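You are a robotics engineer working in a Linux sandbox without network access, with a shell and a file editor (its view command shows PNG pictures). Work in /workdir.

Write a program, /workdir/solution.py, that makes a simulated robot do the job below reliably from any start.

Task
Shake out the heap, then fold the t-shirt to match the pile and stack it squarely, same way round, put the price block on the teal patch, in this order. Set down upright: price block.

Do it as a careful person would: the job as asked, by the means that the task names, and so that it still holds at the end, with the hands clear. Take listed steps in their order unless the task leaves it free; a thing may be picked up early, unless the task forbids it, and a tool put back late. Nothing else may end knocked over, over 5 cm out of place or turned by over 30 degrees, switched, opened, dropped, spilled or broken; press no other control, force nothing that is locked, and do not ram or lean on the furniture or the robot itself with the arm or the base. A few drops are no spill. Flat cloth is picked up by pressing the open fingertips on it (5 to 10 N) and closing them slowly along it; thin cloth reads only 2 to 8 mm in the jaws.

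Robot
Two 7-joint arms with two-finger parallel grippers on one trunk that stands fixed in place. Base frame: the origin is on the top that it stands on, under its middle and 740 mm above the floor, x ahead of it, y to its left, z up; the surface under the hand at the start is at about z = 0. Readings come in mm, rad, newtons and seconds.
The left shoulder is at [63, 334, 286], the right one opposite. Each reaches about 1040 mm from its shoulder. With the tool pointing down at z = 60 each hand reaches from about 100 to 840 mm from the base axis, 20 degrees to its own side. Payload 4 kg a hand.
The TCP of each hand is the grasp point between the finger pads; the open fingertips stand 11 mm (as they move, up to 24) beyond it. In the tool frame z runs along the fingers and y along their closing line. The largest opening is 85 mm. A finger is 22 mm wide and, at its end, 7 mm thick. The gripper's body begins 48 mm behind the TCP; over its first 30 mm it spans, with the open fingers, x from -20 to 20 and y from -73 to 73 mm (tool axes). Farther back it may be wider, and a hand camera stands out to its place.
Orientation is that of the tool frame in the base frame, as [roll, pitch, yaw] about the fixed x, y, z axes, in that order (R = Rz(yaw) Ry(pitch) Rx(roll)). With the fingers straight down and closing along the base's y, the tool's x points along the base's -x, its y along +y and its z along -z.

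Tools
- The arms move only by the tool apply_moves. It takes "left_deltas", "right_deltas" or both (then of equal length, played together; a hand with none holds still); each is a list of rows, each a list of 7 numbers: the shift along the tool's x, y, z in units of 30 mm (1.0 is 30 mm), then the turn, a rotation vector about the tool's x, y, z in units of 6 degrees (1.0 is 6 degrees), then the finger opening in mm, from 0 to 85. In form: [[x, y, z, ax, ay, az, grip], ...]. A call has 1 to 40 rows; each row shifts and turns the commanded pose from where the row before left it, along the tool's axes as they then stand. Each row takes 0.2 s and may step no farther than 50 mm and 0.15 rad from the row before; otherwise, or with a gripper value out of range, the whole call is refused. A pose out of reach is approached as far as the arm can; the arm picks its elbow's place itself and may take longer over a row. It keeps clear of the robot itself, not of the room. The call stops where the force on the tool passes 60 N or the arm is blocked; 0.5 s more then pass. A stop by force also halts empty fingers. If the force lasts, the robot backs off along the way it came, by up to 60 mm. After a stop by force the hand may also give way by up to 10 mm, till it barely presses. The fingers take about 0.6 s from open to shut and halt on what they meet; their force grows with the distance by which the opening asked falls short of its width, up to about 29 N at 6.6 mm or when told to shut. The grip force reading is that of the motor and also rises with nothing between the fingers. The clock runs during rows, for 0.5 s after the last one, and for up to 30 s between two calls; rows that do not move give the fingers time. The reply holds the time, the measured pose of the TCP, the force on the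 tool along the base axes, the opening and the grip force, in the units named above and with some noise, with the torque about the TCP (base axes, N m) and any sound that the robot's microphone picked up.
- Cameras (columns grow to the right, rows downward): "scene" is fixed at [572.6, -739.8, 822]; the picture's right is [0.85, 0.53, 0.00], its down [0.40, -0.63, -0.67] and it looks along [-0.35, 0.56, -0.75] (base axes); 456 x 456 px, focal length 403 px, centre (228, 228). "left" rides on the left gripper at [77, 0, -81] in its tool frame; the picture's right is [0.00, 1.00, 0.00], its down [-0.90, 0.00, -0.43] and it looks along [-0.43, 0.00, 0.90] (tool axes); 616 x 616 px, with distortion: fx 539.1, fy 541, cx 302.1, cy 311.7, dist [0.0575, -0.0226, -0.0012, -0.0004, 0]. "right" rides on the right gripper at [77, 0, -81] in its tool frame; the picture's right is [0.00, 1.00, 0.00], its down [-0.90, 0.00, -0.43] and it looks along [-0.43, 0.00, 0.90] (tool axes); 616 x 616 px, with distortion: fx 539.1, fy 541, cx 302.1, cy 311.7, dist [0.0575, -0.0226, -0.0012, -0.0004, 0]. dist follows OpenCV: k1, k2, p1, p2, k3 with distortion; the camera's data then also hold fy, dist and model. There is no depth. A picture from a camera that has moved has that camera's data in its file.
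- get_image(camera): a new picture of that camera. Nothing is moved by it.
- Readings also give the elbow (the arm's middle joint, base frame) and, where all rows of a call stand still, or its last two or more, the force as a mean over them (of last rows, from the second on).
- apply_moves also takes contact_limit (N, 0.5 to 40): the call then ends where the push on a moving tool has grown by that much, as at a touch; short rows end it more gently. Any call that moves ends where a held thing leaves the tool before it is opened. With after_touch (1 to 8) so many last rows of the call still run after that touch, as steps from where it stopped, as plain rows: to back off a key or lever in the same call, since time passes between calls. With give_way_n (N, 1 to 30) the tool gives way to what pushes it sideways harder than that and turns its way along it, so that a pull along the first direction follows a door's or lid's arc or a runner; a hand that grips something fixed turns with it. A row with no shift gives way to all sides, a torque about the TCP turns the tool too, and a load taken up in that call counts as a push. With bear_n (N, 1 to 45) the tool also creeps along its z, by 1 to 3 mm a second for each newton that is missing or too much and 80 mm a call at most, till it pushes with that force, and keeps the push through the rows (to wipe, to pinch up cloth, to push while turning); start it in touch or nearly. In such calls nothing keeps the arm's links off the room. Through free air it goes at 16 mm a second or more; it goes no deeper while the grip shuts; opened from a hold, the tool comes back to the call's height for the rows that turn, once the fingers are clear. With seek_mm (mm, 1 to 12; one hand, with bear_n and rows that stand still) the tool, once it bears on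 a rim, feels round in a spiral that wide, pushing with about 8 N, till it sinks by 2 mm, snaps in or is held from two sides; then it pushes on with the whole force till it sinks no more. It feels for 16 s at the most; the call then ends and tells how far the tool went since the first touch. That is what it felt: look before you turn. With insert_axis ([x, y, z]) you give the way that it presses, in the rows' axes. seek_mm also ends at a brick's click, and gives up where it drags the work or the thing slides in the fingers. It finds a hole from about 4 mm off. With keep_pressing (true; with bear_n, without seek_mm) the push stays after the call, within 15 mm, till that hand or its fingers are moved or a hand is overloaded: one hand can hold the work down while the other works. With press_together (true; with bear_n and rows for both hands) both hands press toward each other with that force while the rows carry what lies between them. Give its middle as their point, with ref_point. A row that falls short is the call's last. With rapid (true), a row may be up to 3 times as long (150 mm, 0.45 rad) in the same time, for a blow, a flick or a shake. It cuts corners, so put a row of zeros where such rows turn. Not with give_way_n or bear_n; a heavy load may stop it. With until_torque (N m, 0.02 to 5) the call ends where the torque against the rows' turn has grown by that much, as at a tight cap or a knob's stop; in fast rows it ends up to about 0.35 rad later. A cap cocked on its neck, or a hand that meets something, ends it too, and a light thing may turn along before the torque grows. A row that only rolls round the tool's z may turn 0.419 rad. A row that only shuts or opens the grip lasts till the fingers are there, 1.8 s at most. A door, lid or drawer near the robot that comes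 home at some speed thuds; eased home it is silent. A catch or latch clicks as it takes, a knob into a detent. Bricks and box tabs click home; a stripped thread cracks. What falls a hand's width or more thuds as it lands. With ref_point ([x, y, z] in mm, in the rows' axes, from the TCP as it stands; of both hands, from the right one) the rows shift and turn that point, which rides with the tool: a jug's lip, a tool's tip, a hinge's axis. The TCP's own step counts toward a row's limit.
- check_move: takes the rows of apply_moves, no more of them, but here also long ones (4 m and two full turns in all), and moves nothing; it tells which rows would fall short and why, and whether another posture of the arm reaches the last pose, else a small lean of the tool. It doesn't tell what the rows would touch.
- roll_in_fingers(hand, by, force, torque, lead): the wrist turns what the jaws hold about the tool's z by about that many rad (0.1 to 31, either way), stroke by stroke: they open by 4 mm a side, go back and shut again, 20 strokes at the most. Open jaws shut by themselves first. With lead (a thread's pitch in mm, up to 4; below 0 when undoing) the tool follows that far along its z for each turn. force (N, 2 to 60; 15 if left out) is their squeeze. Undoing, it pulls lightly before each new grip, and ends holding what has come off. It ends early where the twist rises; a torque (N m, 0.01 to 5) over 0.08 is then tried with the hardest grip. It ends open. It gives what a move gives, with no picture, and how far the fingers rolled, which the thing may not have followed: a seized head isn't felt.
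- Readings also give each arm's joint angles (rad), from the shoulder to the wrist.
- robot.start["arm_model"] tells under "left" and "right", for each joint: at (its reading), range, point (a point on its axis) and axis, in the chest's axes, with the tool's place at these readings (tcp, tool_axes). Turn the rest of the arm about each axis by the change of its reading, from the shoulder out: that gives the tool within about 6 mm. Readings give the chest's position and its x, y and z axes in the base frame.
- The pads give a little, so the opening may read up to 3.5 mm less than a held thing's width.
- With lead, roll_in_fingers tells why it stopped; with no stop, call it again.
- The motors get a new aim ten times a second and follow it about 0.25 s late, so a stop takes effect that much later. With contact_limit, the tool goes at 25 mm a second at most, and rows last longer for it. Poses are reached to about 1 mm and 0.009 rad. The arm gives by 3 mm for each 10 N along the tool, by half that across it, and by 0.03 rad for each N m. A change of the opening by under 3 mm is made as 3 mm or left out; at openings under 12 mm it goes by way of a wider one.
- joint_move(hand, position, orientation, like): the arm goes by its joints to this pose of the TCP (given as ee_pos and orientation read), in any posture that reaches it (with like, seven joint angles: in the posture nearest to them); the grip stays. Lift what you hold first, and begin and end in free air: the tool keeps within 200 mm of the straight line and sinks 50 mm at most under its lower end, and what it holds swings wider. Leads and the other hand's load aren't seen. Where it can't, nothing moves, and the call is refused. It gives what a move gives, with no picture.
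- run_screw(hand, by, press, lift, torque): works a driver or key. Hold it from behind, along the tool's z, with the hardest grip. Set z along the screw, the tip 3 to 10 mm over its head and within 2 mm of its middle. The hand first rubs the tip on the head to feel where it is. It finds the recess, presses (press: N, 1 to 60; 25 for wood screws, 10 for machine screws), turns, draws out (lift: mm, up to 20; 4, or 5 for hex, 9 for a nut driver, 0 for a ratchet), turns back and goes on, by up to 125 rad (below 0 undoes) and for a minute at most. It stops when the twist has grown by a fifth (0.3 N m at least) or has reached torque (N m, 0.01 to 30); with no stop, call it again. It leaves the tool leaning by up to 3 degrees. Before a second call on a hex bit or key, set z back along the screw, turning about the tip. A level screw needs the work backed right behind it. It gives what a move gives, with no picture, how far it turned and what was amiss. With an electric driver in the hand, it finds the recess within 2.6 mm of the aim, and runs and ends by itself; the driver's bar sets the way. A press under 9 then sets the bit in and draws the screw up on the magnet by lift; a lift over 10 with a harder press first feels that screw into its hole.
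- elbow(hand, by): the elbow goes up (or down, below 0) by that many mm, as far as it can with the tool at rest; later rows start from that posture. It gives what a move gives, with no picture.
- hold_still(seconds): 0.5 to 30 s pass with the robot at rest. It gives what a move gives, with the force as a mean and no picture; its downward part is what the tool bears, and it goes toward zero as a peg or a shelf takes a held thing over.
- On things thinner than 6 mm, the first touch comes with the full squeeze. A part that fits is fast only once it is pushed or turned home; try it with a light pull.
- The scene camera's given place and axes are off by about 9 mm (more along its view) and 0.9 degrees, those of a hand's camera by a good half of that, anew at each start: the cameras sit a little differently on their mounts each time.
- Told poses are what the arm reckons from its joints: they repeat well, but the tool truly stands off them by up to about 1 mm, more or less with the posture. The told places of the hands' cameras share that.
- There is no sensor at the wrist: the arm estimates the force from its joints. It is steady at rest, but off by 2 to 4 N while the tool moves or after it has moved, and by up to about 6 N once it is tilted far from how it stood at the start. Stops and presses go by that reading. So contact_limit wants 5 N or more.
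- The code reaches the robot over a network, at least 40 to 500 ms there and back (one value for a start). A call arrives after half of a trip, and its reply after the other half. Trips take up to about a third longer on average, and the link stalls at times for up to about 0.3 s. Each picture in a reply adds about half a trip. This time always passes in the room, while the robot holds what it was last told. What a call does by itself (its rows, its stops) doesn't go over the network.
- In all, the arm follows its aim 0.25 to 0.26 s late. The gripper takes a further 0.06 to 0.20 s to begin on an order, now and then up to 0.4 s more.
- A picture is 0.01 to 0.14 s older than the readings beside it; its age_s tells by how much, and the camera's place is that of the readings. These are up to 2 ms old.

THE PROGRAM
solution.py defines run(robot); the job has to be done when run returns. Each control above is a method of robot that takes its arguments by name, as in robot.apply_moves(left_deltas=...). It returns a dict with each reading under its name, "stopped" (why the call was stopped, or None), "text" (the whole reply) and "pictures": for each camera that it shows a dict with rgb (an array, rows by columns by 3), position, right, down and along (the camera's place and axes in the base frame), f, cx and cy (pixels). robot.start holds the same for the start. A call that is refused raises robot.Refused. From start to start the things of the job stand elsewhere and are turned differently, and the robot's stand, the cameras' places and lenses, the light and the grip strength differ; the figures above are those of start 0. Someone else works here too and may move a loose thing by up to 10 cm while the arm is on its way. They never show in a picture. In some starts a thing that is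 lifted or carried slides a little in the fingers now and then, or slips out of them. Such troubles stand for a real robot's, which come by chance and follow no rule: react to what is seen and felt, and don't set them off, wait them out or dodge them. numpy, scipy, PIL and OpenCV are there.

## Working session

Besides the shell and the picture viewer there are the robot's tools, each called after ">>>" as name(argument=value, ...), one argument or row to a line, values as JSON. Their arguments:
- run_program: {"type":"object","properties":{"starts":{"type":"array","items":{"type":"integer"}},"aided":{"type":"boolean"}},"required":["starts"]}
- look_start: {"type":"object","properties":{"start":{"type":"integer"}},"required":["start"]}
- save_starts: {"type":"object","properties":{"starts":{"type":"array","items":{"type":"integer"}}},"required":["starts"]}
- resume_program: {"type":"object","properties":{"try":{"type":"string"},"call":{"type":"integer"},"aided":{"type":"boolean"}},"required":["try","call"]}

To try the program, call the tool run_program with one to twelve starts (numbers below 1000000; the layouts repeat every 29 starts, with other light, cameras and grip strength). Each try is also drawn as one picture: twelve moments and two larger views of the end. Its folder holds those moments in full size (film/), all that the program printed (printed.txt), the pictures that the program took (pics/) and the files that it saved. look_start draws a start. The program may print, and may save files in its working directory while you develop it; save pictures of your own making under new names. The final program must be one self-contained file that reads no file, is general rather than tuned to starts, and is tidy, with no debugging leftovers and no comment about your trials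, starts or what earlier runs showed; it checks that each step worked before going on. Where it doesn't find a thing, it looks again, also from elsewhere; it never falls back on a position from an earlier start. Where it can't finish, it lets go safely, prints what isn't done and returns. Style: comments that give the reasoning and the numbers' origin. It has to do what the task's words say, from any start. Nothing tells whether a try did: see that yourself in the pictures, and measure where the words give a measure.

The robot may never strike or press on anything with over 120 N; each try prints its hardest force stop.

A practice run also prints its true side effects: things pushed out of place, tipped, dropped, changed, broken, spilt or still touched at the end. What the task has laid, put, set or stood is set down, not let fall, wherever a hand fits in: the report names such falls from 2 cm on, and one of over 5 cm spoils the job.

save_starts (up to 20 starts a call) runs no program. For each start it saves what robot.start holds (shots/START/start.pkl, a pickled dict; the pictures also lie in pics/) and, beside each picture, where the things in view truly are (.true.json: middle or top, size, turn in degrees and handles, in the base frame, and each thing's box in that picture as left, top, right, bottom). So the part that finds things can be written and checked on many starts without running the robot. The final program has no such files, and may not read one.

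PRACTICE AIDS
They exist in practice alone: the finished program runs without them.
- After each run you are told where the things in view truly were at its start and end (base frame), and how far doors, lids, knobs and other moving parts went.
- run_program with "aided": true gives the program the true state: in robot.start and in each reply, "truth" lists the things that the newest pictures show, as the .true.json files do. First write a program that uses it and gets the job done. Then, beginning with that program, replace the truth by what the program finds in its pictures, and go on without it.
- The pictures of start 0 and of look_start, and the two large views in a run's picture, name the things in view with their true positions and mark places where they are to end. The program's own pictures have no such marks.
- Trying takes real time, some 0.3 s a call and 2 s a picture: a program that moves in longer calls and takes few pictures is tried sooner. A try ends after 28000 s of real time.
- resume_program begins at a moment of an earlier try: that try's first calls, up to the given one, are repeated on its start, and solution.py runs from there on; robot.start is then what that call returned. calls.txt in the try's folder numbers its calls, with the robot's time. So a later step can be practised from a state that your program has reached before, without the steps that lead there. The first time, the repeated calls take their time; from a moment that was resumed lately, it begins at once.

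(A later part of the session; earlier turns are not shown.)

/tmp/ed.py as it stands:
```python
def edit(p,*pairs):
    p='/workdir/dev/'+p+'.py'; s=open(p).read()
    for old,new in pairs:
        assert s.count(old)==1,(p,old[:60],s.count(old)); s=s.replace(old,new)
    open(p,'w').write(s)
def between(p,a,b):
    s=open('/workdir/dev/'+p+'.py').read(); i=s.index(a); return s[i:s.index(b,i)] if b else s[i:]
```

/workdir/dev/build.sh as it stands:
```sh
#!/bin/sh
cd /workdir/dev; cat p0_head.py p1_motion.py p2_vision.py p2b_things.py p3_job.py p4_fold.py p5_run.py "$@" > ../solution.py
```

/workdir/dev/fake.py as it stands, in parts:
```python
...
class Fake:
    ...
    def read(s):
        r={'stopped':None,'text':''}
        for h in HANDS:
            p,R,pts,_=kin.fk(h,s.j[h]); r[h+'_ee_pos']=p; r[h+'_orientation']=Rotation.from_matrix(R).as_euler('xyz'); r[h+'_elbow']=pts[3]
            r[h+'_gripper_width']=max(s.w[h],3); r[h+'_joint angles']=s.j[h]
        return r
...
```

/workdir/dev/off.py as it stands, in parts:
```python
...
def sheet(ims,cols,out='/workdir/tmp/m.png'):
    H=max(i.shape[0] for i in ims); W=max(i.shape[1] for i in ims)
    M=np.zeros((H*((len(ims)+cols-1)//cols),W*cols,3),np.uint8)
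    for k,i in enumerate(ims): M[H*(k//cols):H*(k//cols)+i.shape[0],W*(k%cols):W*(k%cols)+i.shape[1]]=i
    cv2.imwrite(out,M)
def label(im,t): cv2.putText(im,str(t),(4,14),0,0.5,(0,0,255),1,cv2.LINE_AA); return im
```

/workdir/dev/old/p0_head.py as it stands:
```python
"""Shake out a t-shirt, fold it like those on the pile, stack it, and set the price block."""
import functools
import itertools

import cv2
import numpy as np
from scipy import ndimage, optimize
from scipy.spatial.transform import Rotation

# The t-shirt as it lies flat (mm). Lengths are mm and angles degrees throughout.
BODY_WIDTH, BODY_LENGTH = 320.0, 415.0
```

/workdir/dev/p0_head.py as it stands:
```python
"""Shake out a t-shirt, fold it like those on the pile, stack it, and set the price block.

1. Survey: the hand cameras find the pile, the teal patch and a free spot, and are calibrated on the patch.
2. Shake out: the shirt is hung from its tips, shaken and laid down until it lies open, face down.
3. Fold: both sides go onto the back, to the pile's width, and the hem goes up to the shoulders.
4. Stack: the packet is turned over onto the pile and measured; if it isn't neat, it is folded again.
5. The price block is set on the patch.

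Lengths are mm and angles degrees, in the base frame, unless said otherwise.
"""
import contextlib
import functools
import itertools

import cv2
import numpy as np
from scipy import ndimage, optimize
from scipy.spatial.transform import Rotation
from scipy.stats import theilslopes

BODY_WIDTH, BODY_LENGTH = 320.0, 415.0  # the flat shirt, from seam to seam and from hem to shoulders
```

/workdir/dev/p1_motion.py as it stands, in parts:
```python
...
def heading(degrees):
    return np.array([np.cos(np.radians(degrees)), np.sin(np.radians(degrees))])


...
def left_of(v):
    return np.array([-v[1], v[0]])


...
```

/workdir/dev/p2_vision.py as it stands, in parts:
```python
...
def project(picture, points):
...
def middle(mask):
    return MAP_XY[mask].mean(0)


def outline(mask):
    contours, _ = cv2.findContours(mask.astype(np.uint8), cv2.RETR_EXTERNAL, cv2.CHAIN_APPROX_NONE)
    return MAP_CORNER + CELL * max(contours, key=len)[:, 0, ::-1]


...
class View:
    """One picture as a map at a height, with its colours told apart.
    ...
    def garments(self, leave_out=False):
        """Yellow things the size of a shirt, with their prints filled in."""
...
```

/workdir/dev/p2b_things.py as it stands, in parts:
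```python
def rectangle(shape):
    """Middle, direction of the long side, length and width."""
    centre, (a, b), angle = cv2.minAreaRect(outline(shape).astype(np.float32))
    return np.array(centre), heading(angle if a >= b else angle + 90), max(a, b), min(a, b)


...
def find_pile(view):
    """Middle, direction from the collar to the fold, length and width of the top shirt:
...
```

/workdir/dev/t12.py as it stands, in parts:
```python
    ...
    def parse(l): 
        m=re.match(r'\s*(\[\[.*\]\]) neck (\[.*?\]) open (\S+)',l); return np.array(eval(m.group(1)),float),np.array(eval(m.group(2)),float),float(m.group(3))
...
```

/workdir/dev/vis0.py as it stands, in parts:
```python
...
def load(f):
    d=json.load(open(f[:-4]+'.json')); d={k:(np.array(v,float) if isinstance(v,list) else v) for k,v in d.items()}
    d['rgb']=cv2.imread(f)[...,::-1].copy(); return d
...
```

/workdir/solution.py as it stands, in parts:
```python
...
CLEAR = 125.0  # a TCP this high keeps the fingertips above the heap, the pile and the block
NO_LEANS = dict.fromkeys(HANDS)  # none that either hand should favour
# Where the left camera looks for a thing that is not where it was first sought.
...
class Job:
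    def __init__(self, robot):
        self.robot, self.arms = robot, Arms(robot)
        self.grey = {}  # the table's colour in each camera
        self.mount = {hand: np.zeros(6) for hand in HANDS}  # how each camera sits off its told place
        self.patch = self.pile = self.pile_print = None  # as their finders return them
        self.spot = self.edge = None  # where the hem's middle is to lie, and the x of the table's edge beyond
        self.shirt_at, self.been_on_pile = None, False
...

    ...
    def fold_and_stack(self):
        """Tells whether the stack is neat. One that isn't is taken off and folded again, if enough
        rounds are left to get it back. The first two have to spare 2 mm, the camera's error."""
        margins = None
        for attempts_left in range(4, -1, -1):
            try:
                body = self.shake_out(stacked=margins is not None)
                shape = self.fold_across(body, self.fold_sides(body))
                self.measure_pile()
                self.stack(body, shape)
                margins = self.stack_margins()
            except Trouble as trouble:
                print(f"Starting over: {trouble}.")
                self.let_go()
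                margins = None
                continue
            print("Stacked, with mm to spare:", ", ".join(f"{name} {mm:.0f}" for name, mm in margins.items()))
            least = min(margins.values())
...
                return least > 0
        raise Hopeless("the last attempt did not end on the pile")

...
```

View /workdir/tmp/m1.png

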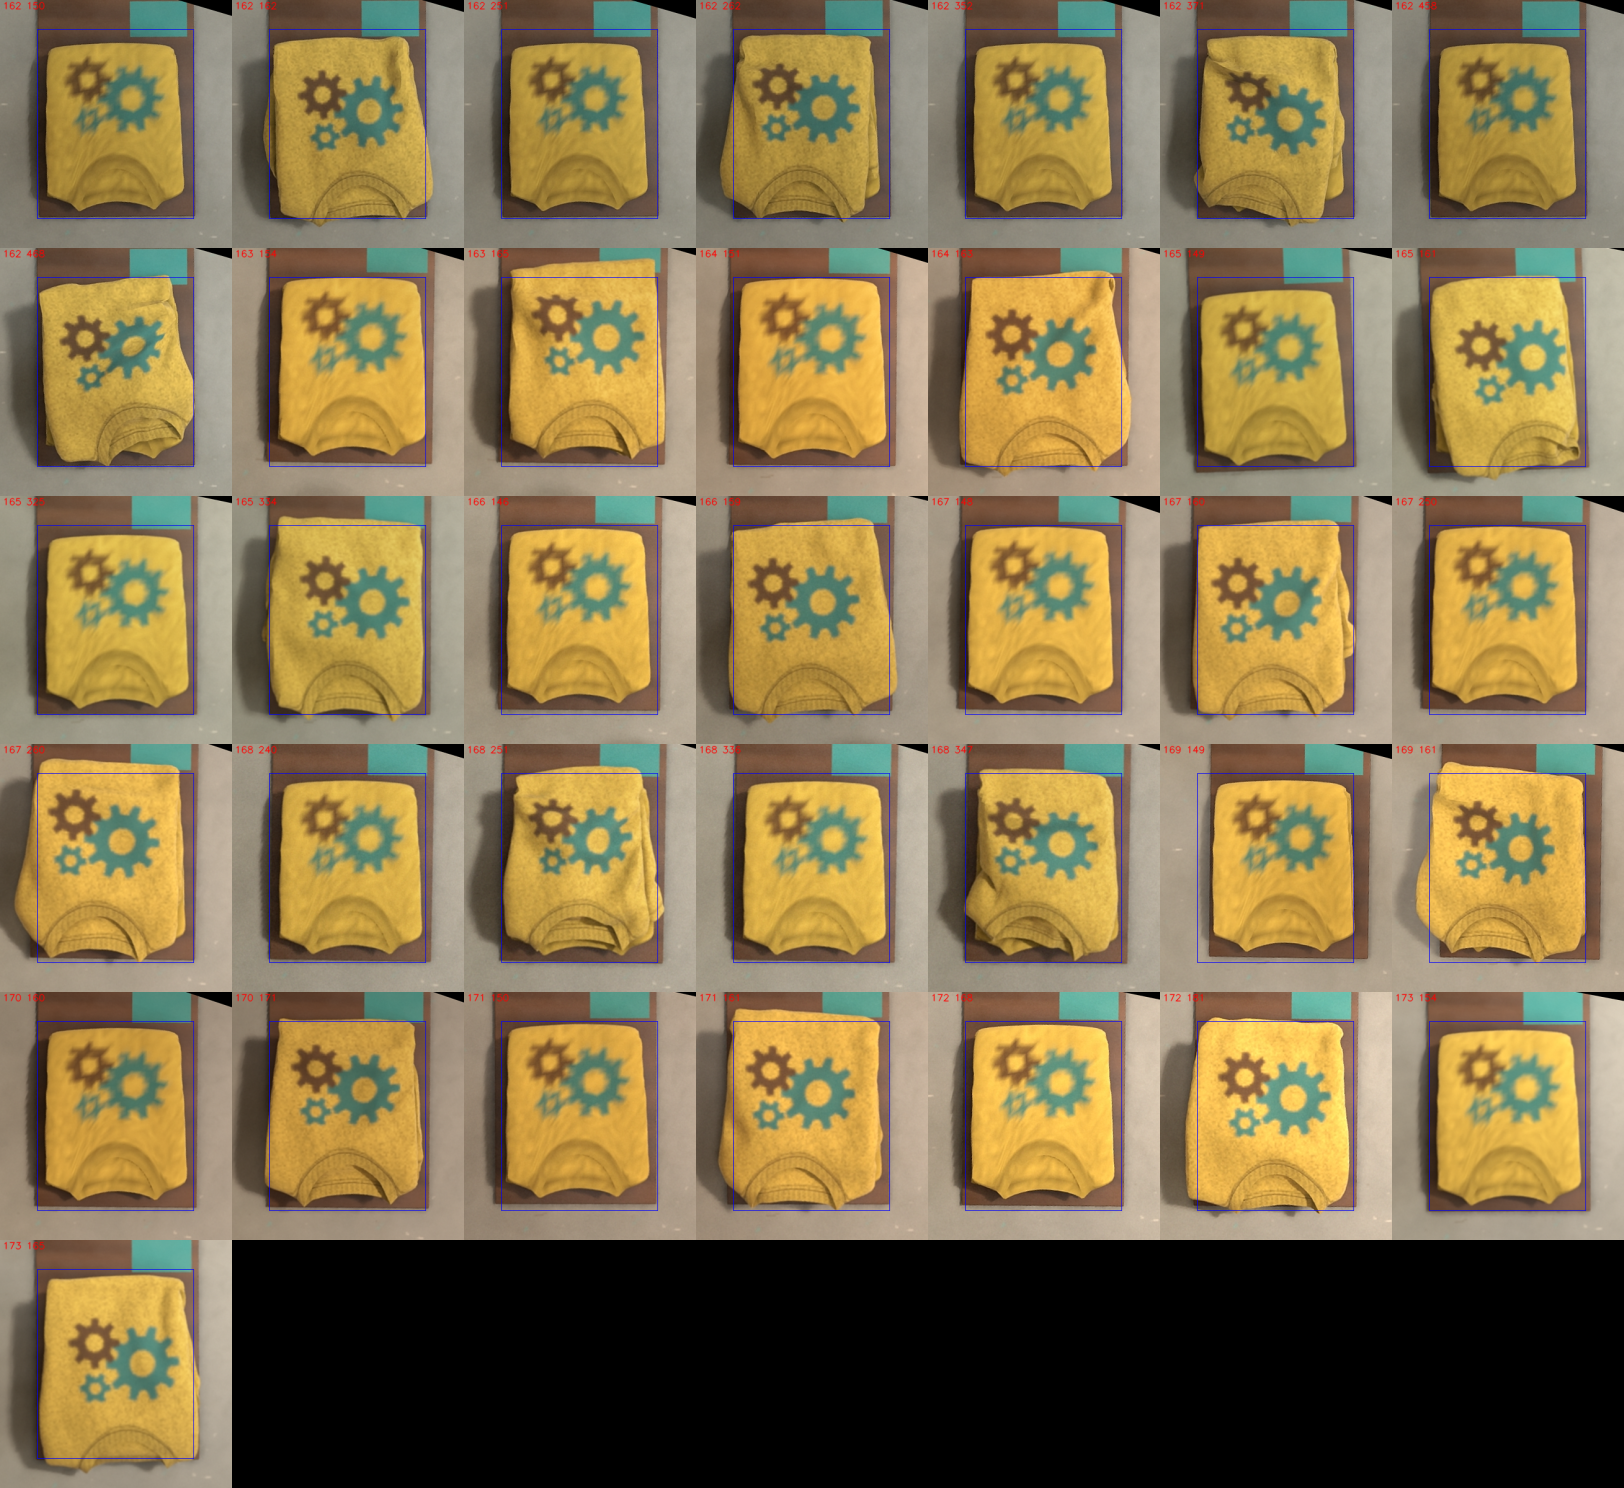

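View /workdir/tmp/m.png

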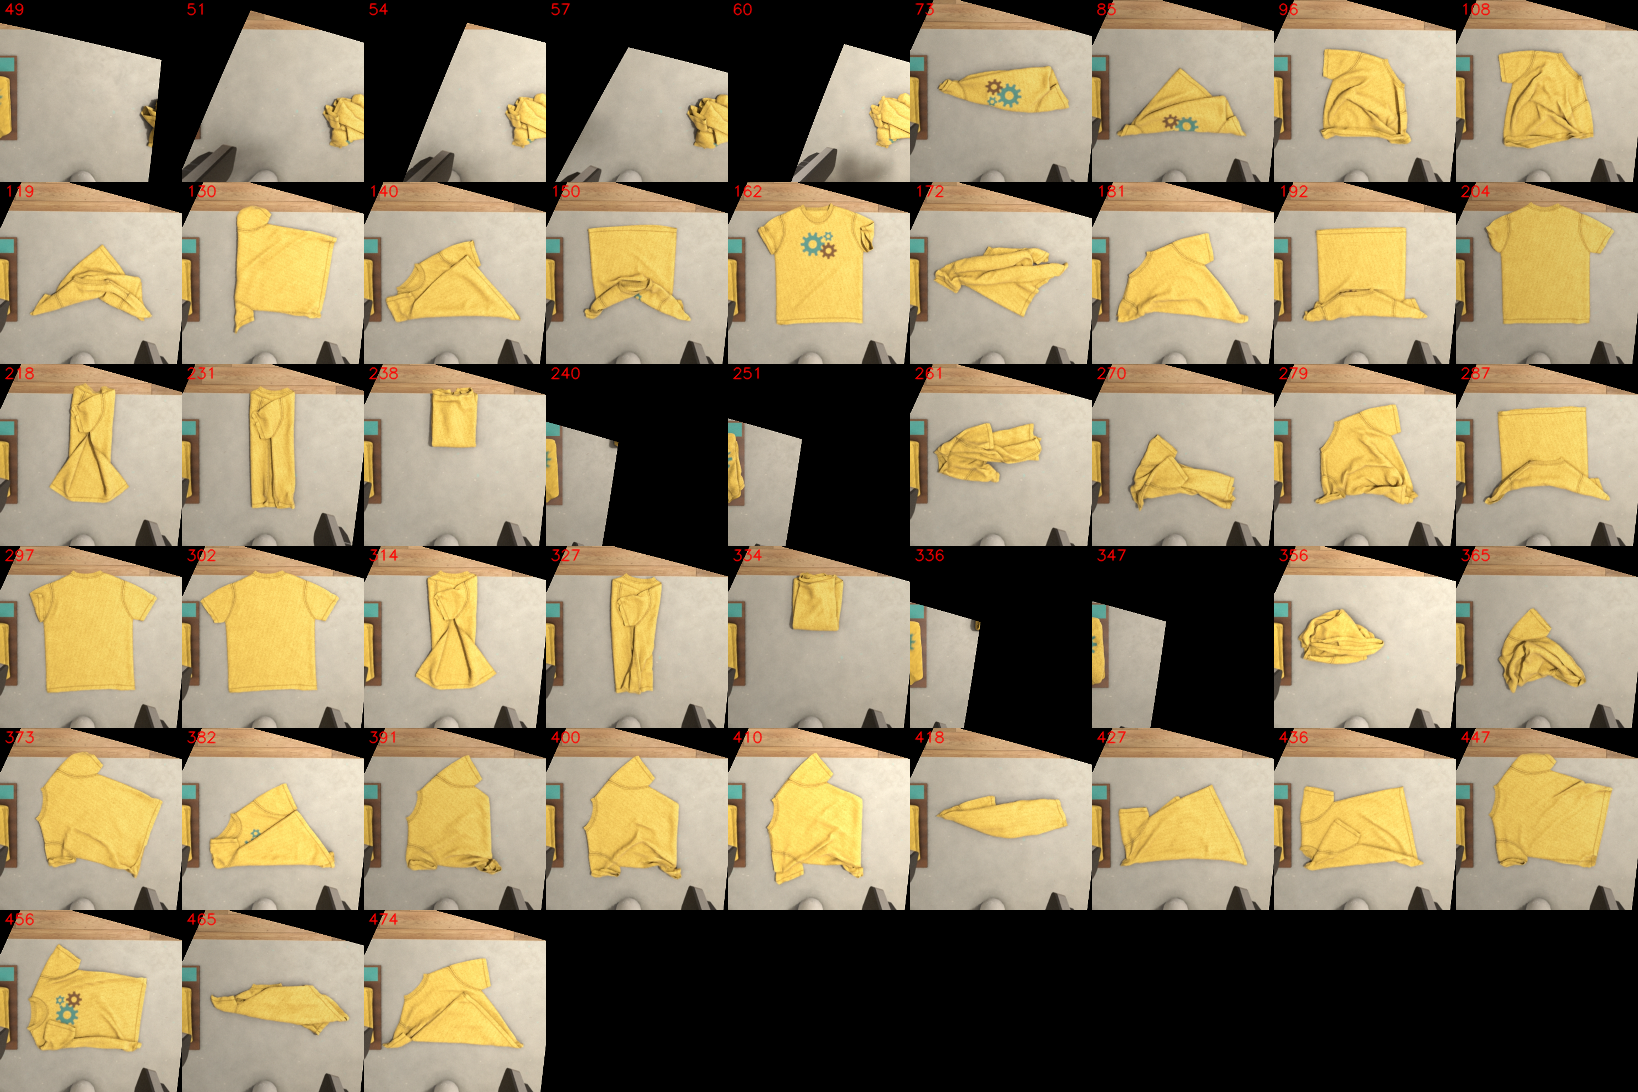

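```bash
cd /workdir; cat > dev/fin22.py <<'EOF'
exec(open('/workdir/dev/off.py').read())
# start: pile (x,y,turn), shirt middle, true collar, picture before, picture after
R={162:((341,141,90),(362,139),(257,108),458,468),163:((239,-21,92),(260,-18),(144,-28),154,165),164:((354,132,91),(358,130),(238,124),151,163),
165:((294,28,86),(315,30),(187,33),325,334),166:((247,64,88),(252,65),(131,66),146,159),167:((338,132,93),(355,143),(233,147),250,260),
169:((344,247,87),(362,251),(244,273),149,161),170:((347,112,93),(362,115),(248,106),160,171),171:((351,-61,88),(367,-52),(241,-38),150,161),
172:((291,98,86),(298,104),(177,101),168,181),173:((346,113,85),(342,109),(223,110),154,165)}
ims=[]
for s,((x,y,a),m,n,p0,p1) in R.items():
    d=f'runs/022_start{s}/pics'; al=heading(a-90); ax=np.array([al,left_of(al)]).T
    g=View(load(sorted(glob.glob(d+'/*_right.png'))[8])).grey
    c=find_pile(View(load(f'{d}/{p0:03d}_right.png'),g,38.))[0]
    pic=load(f'{d}/{p1:03d}_right.png'); v=View(pic,g,60.); sh=[q for q in v.garments() if np.linalg.norm(middle(q)-c)<120][0]
    u,w=((outline(sh)-c)@ax).T
    print(s,'size %.0f x %.0f (pile 229 x 189)'%(np.ptp(u),np.ptp(w)),'edges off',np.round([u.min()+114.5,u.max()-114.5,w.min()+94.5,w.max()-94.5]).astype(int),'collar off pile/own middle %.0f / %.0f'%((np.array(n)-(x,y))@left_of(al),(np.array(n)-m)@left_of(al)))
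    if s in (162,167,169,173):
        U=np.arange(-150,150,.7); V=np.arange(-140,140,.7); P=c-U[:,None,None]*al-V[None,:,None]*left_of(al)
        px=project(pic,np.dstack([P,np.full(P.shape[:2],60.)])).astype(np.float32); im=cv2.remap(pic['rgb'][...,::-1].copy(),px[...,0],px[...,1],cv2.INTER_CUBIC)
        cv2.rectangle(im,(int((140-94.5)/.7),int((150-114.5)/.7)),(int((140+94.5)/.7),int((150+114.5)/.7)),(255,0,0),1); ims.append(label(im,str(s)))
sheet(ims,4)
EOF
python3 dev/fin22.py
```

```text
162 size 228 x 184 (pile 229 x 189) edges off [ 7  6 -3 -8] collar off pile/own middle -33 / -31
163 size 240 x 189 (pile 229 x 189) edges off [ 3 14 -1 -2] collar off pile/own middle -4 / -6
164 size 245 x 205 (pile 229 x 189) edges off [-14   1 -10   6] collar off pile/own middle -6 / -4
165 size 245 x 193 (pile 229 x 189) edges off [-5 11  4  8] collar off pile/own middle -2 / -6
166 size 246 x 202 (pile 229 x 189) edges off [-13   4 -11   2] collar off pile/own middle -2 / -3
167 size 242 x 204 (pile 229 x 189) edges off [-5  8  6 20] collar off pile/own middle 20 / 10
169 size 241 x 204 (pile 229 x 189) edges off [-3  9  3 19] collar off pile/own middle 21 / 16
170 size 224 x 190 (pile 229 x 189) edges off [ 5 -1  3  3] collar off pile/own middle -1 / -3
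171 size 241 x 195 (pile 229 x 189) edges off [-4  7  7 14] collar off pile/own middle 19 / 10
172 size 234 x 197 (pile 229 x 189) edges off [-8 -2  3 11] collar off pile/own middle -5 / -11
173 size 235 x 193 (pile 229 x 189) edges off [-13  -7  -6  -2] collar off pile/own middle -14 / -9
```

View /workdir/tmp/m.png

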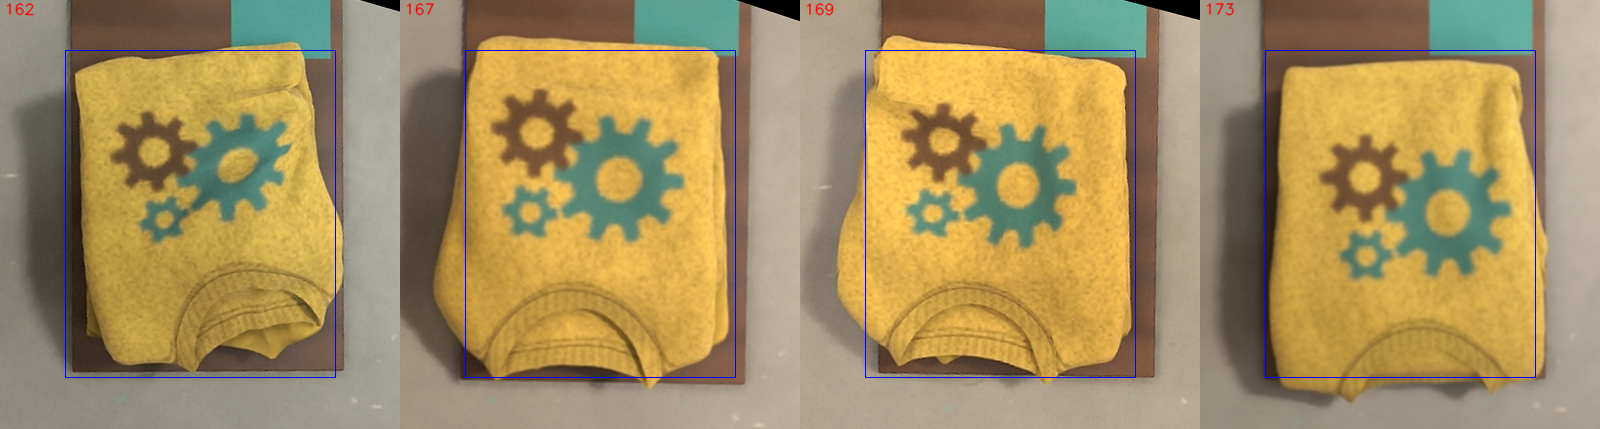

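View /workdir/runs/022_start169/film.png

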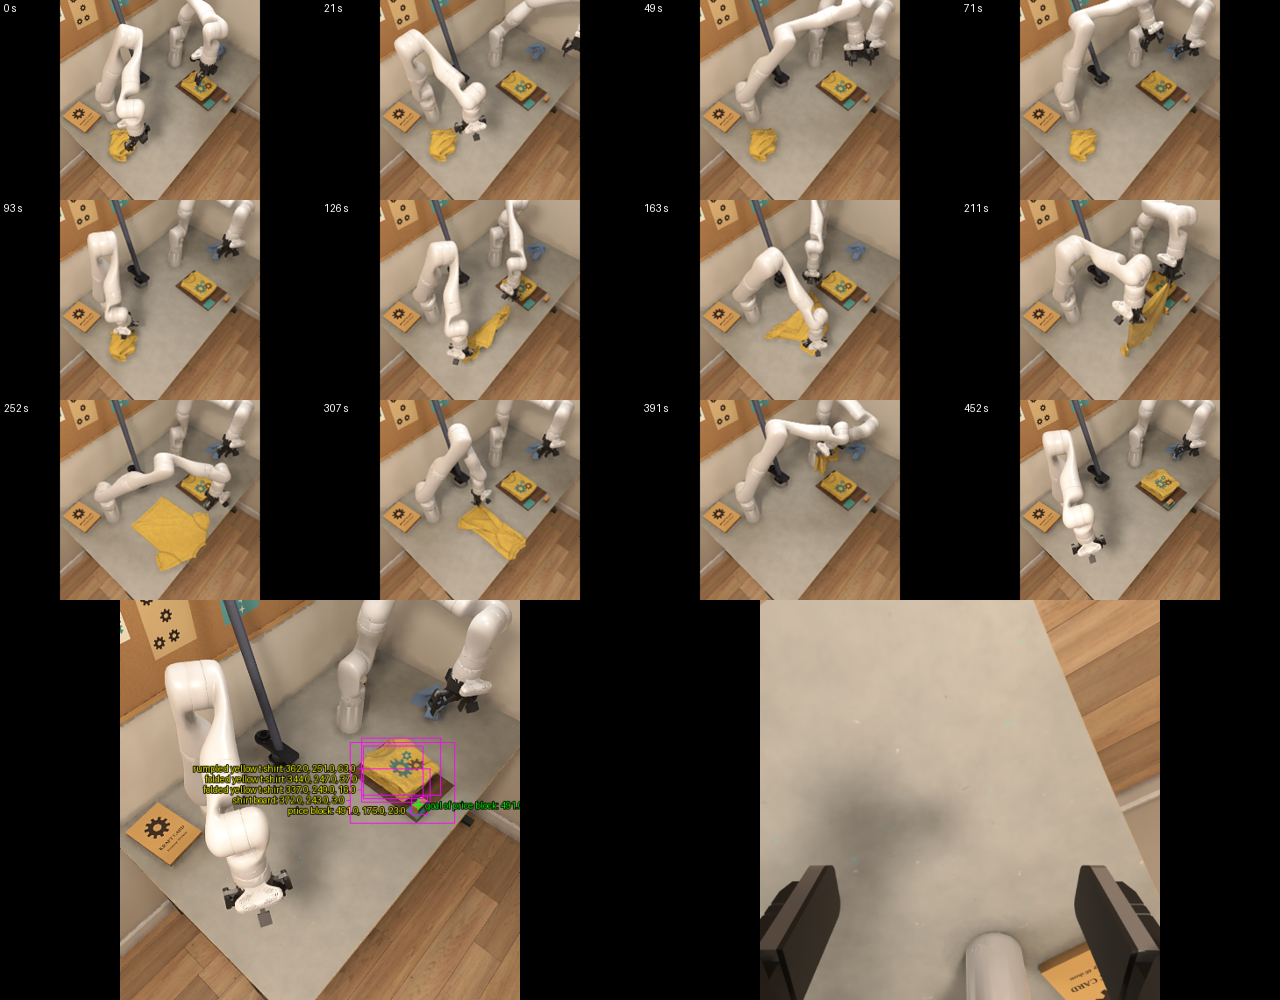

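```bash
cd /workdir; python3 - <<'EOF'
exec(open('/tmp/ed.py').read())
edit('p3_job',("self.rounds_left = 36  # of shaking out, for all attempts together; one takes six to twelve",
 "self.rounds_left = 3 * SHAKING_ROUNDS  # for all attempts together"),
 ("NO_LEANS = dict","SHAKING_ROUNDS = 21  # to open the shirt: four at best, and room to begin that again several times\nNO_LEANS = dict"))
edit('p4_fold',("self.rounds_left < 13","self.rounds_left < SHAKING_ROUNDS"))
EOF
sh dev/build.sh; diff runs/022_start163/solution.py solution.py; awk 'length>120{print FILENAME": "FNR}' solution.py
grep -n -i -E "open\(|pickle|truth|imwrite|trial|debug|earlier run|start [0-9]" solution.py
python3 - <<'EOF'
import ast,re,runpy
src=open('/workdir/solution.py').read(); t=ast.parse(src)
names=[n.name for n in ast.walk(t) if isinstance(n,(ast.FunctionDef,ast.ClassDef))]+[x.id for n in t.body if isinstance(n,ast.Assign) for g in n.targets for x in ast.walk(g) if isinstance(x,ast.Name)]+[a.asname or a.name for n in t.body if isinstance(n,(ast.Import,ast.ImportFrom)) for a in n.names]
print('unused:',[n for n in names if len(re.findall(r'\b'+n+r'\b',src))<2 and n!='__init__'])
m=runpy.run_path('/workdir/solution.py')
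import pickle
class R: start=pickle.load(open('/workdir/shots/0/start.pkl','rb'))
job=m['Job'](R()); print('rounds',job.rounds_left)
# the attempt loop with stand-ins: poor, poor, then neat
seq=iter([-3,1,4]); log=[]
def shake(stacked): job.rounds_left-=14; log.append(stacked)
job.shake_out=shake; job.fold_sides=job.fold_across=job.measure_pile=job.stack=lambda *a:None
job.stack_margins=lambda:{'size':next(seq)}
print(job.fold_and_stack(),log,job.rounds_left)
EOF
python3 dev/t3.py 17; tail -3 solution.py
```

```text
702a703
> SHAKING_ROUNDS = 21  # to open the shirt: four at best, and room to begin that again several times
723c724
<         self.rounds_left = 36  # of shaking out, for all attempts together; one takes six to twelve
---
>         self.rounds_left = 3 * SHAKING_ROUNDS  # for all attempts together
1351c1352
<             if least > (2 if attempts_left > 2 else 0) or not attempts_left or self.rounds_left < 13:
---
>             if least > (2 if attempts_left > 2 else 0) or not attempts_left or self.rounds_left < SHAKING_ROUNDS:
676:    def lies_open(self, view):
1004:                elif body.lies_open(view):
unused: []
rounds 63
Stacked, with mm to spare: size -3
Stacked, with mm to spare: size 1
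Stacked, with mm to spare: size 4
True [False, True, True] 21
17 gap 22@stack back 7@off leans [[260, -42, -12], [92, -36, 0]] cpu 6 []
    finally:
        job.withdraw()
    print(f"Not done: {'; '.join(undone.values())}." if undone else "The job is done.")
```

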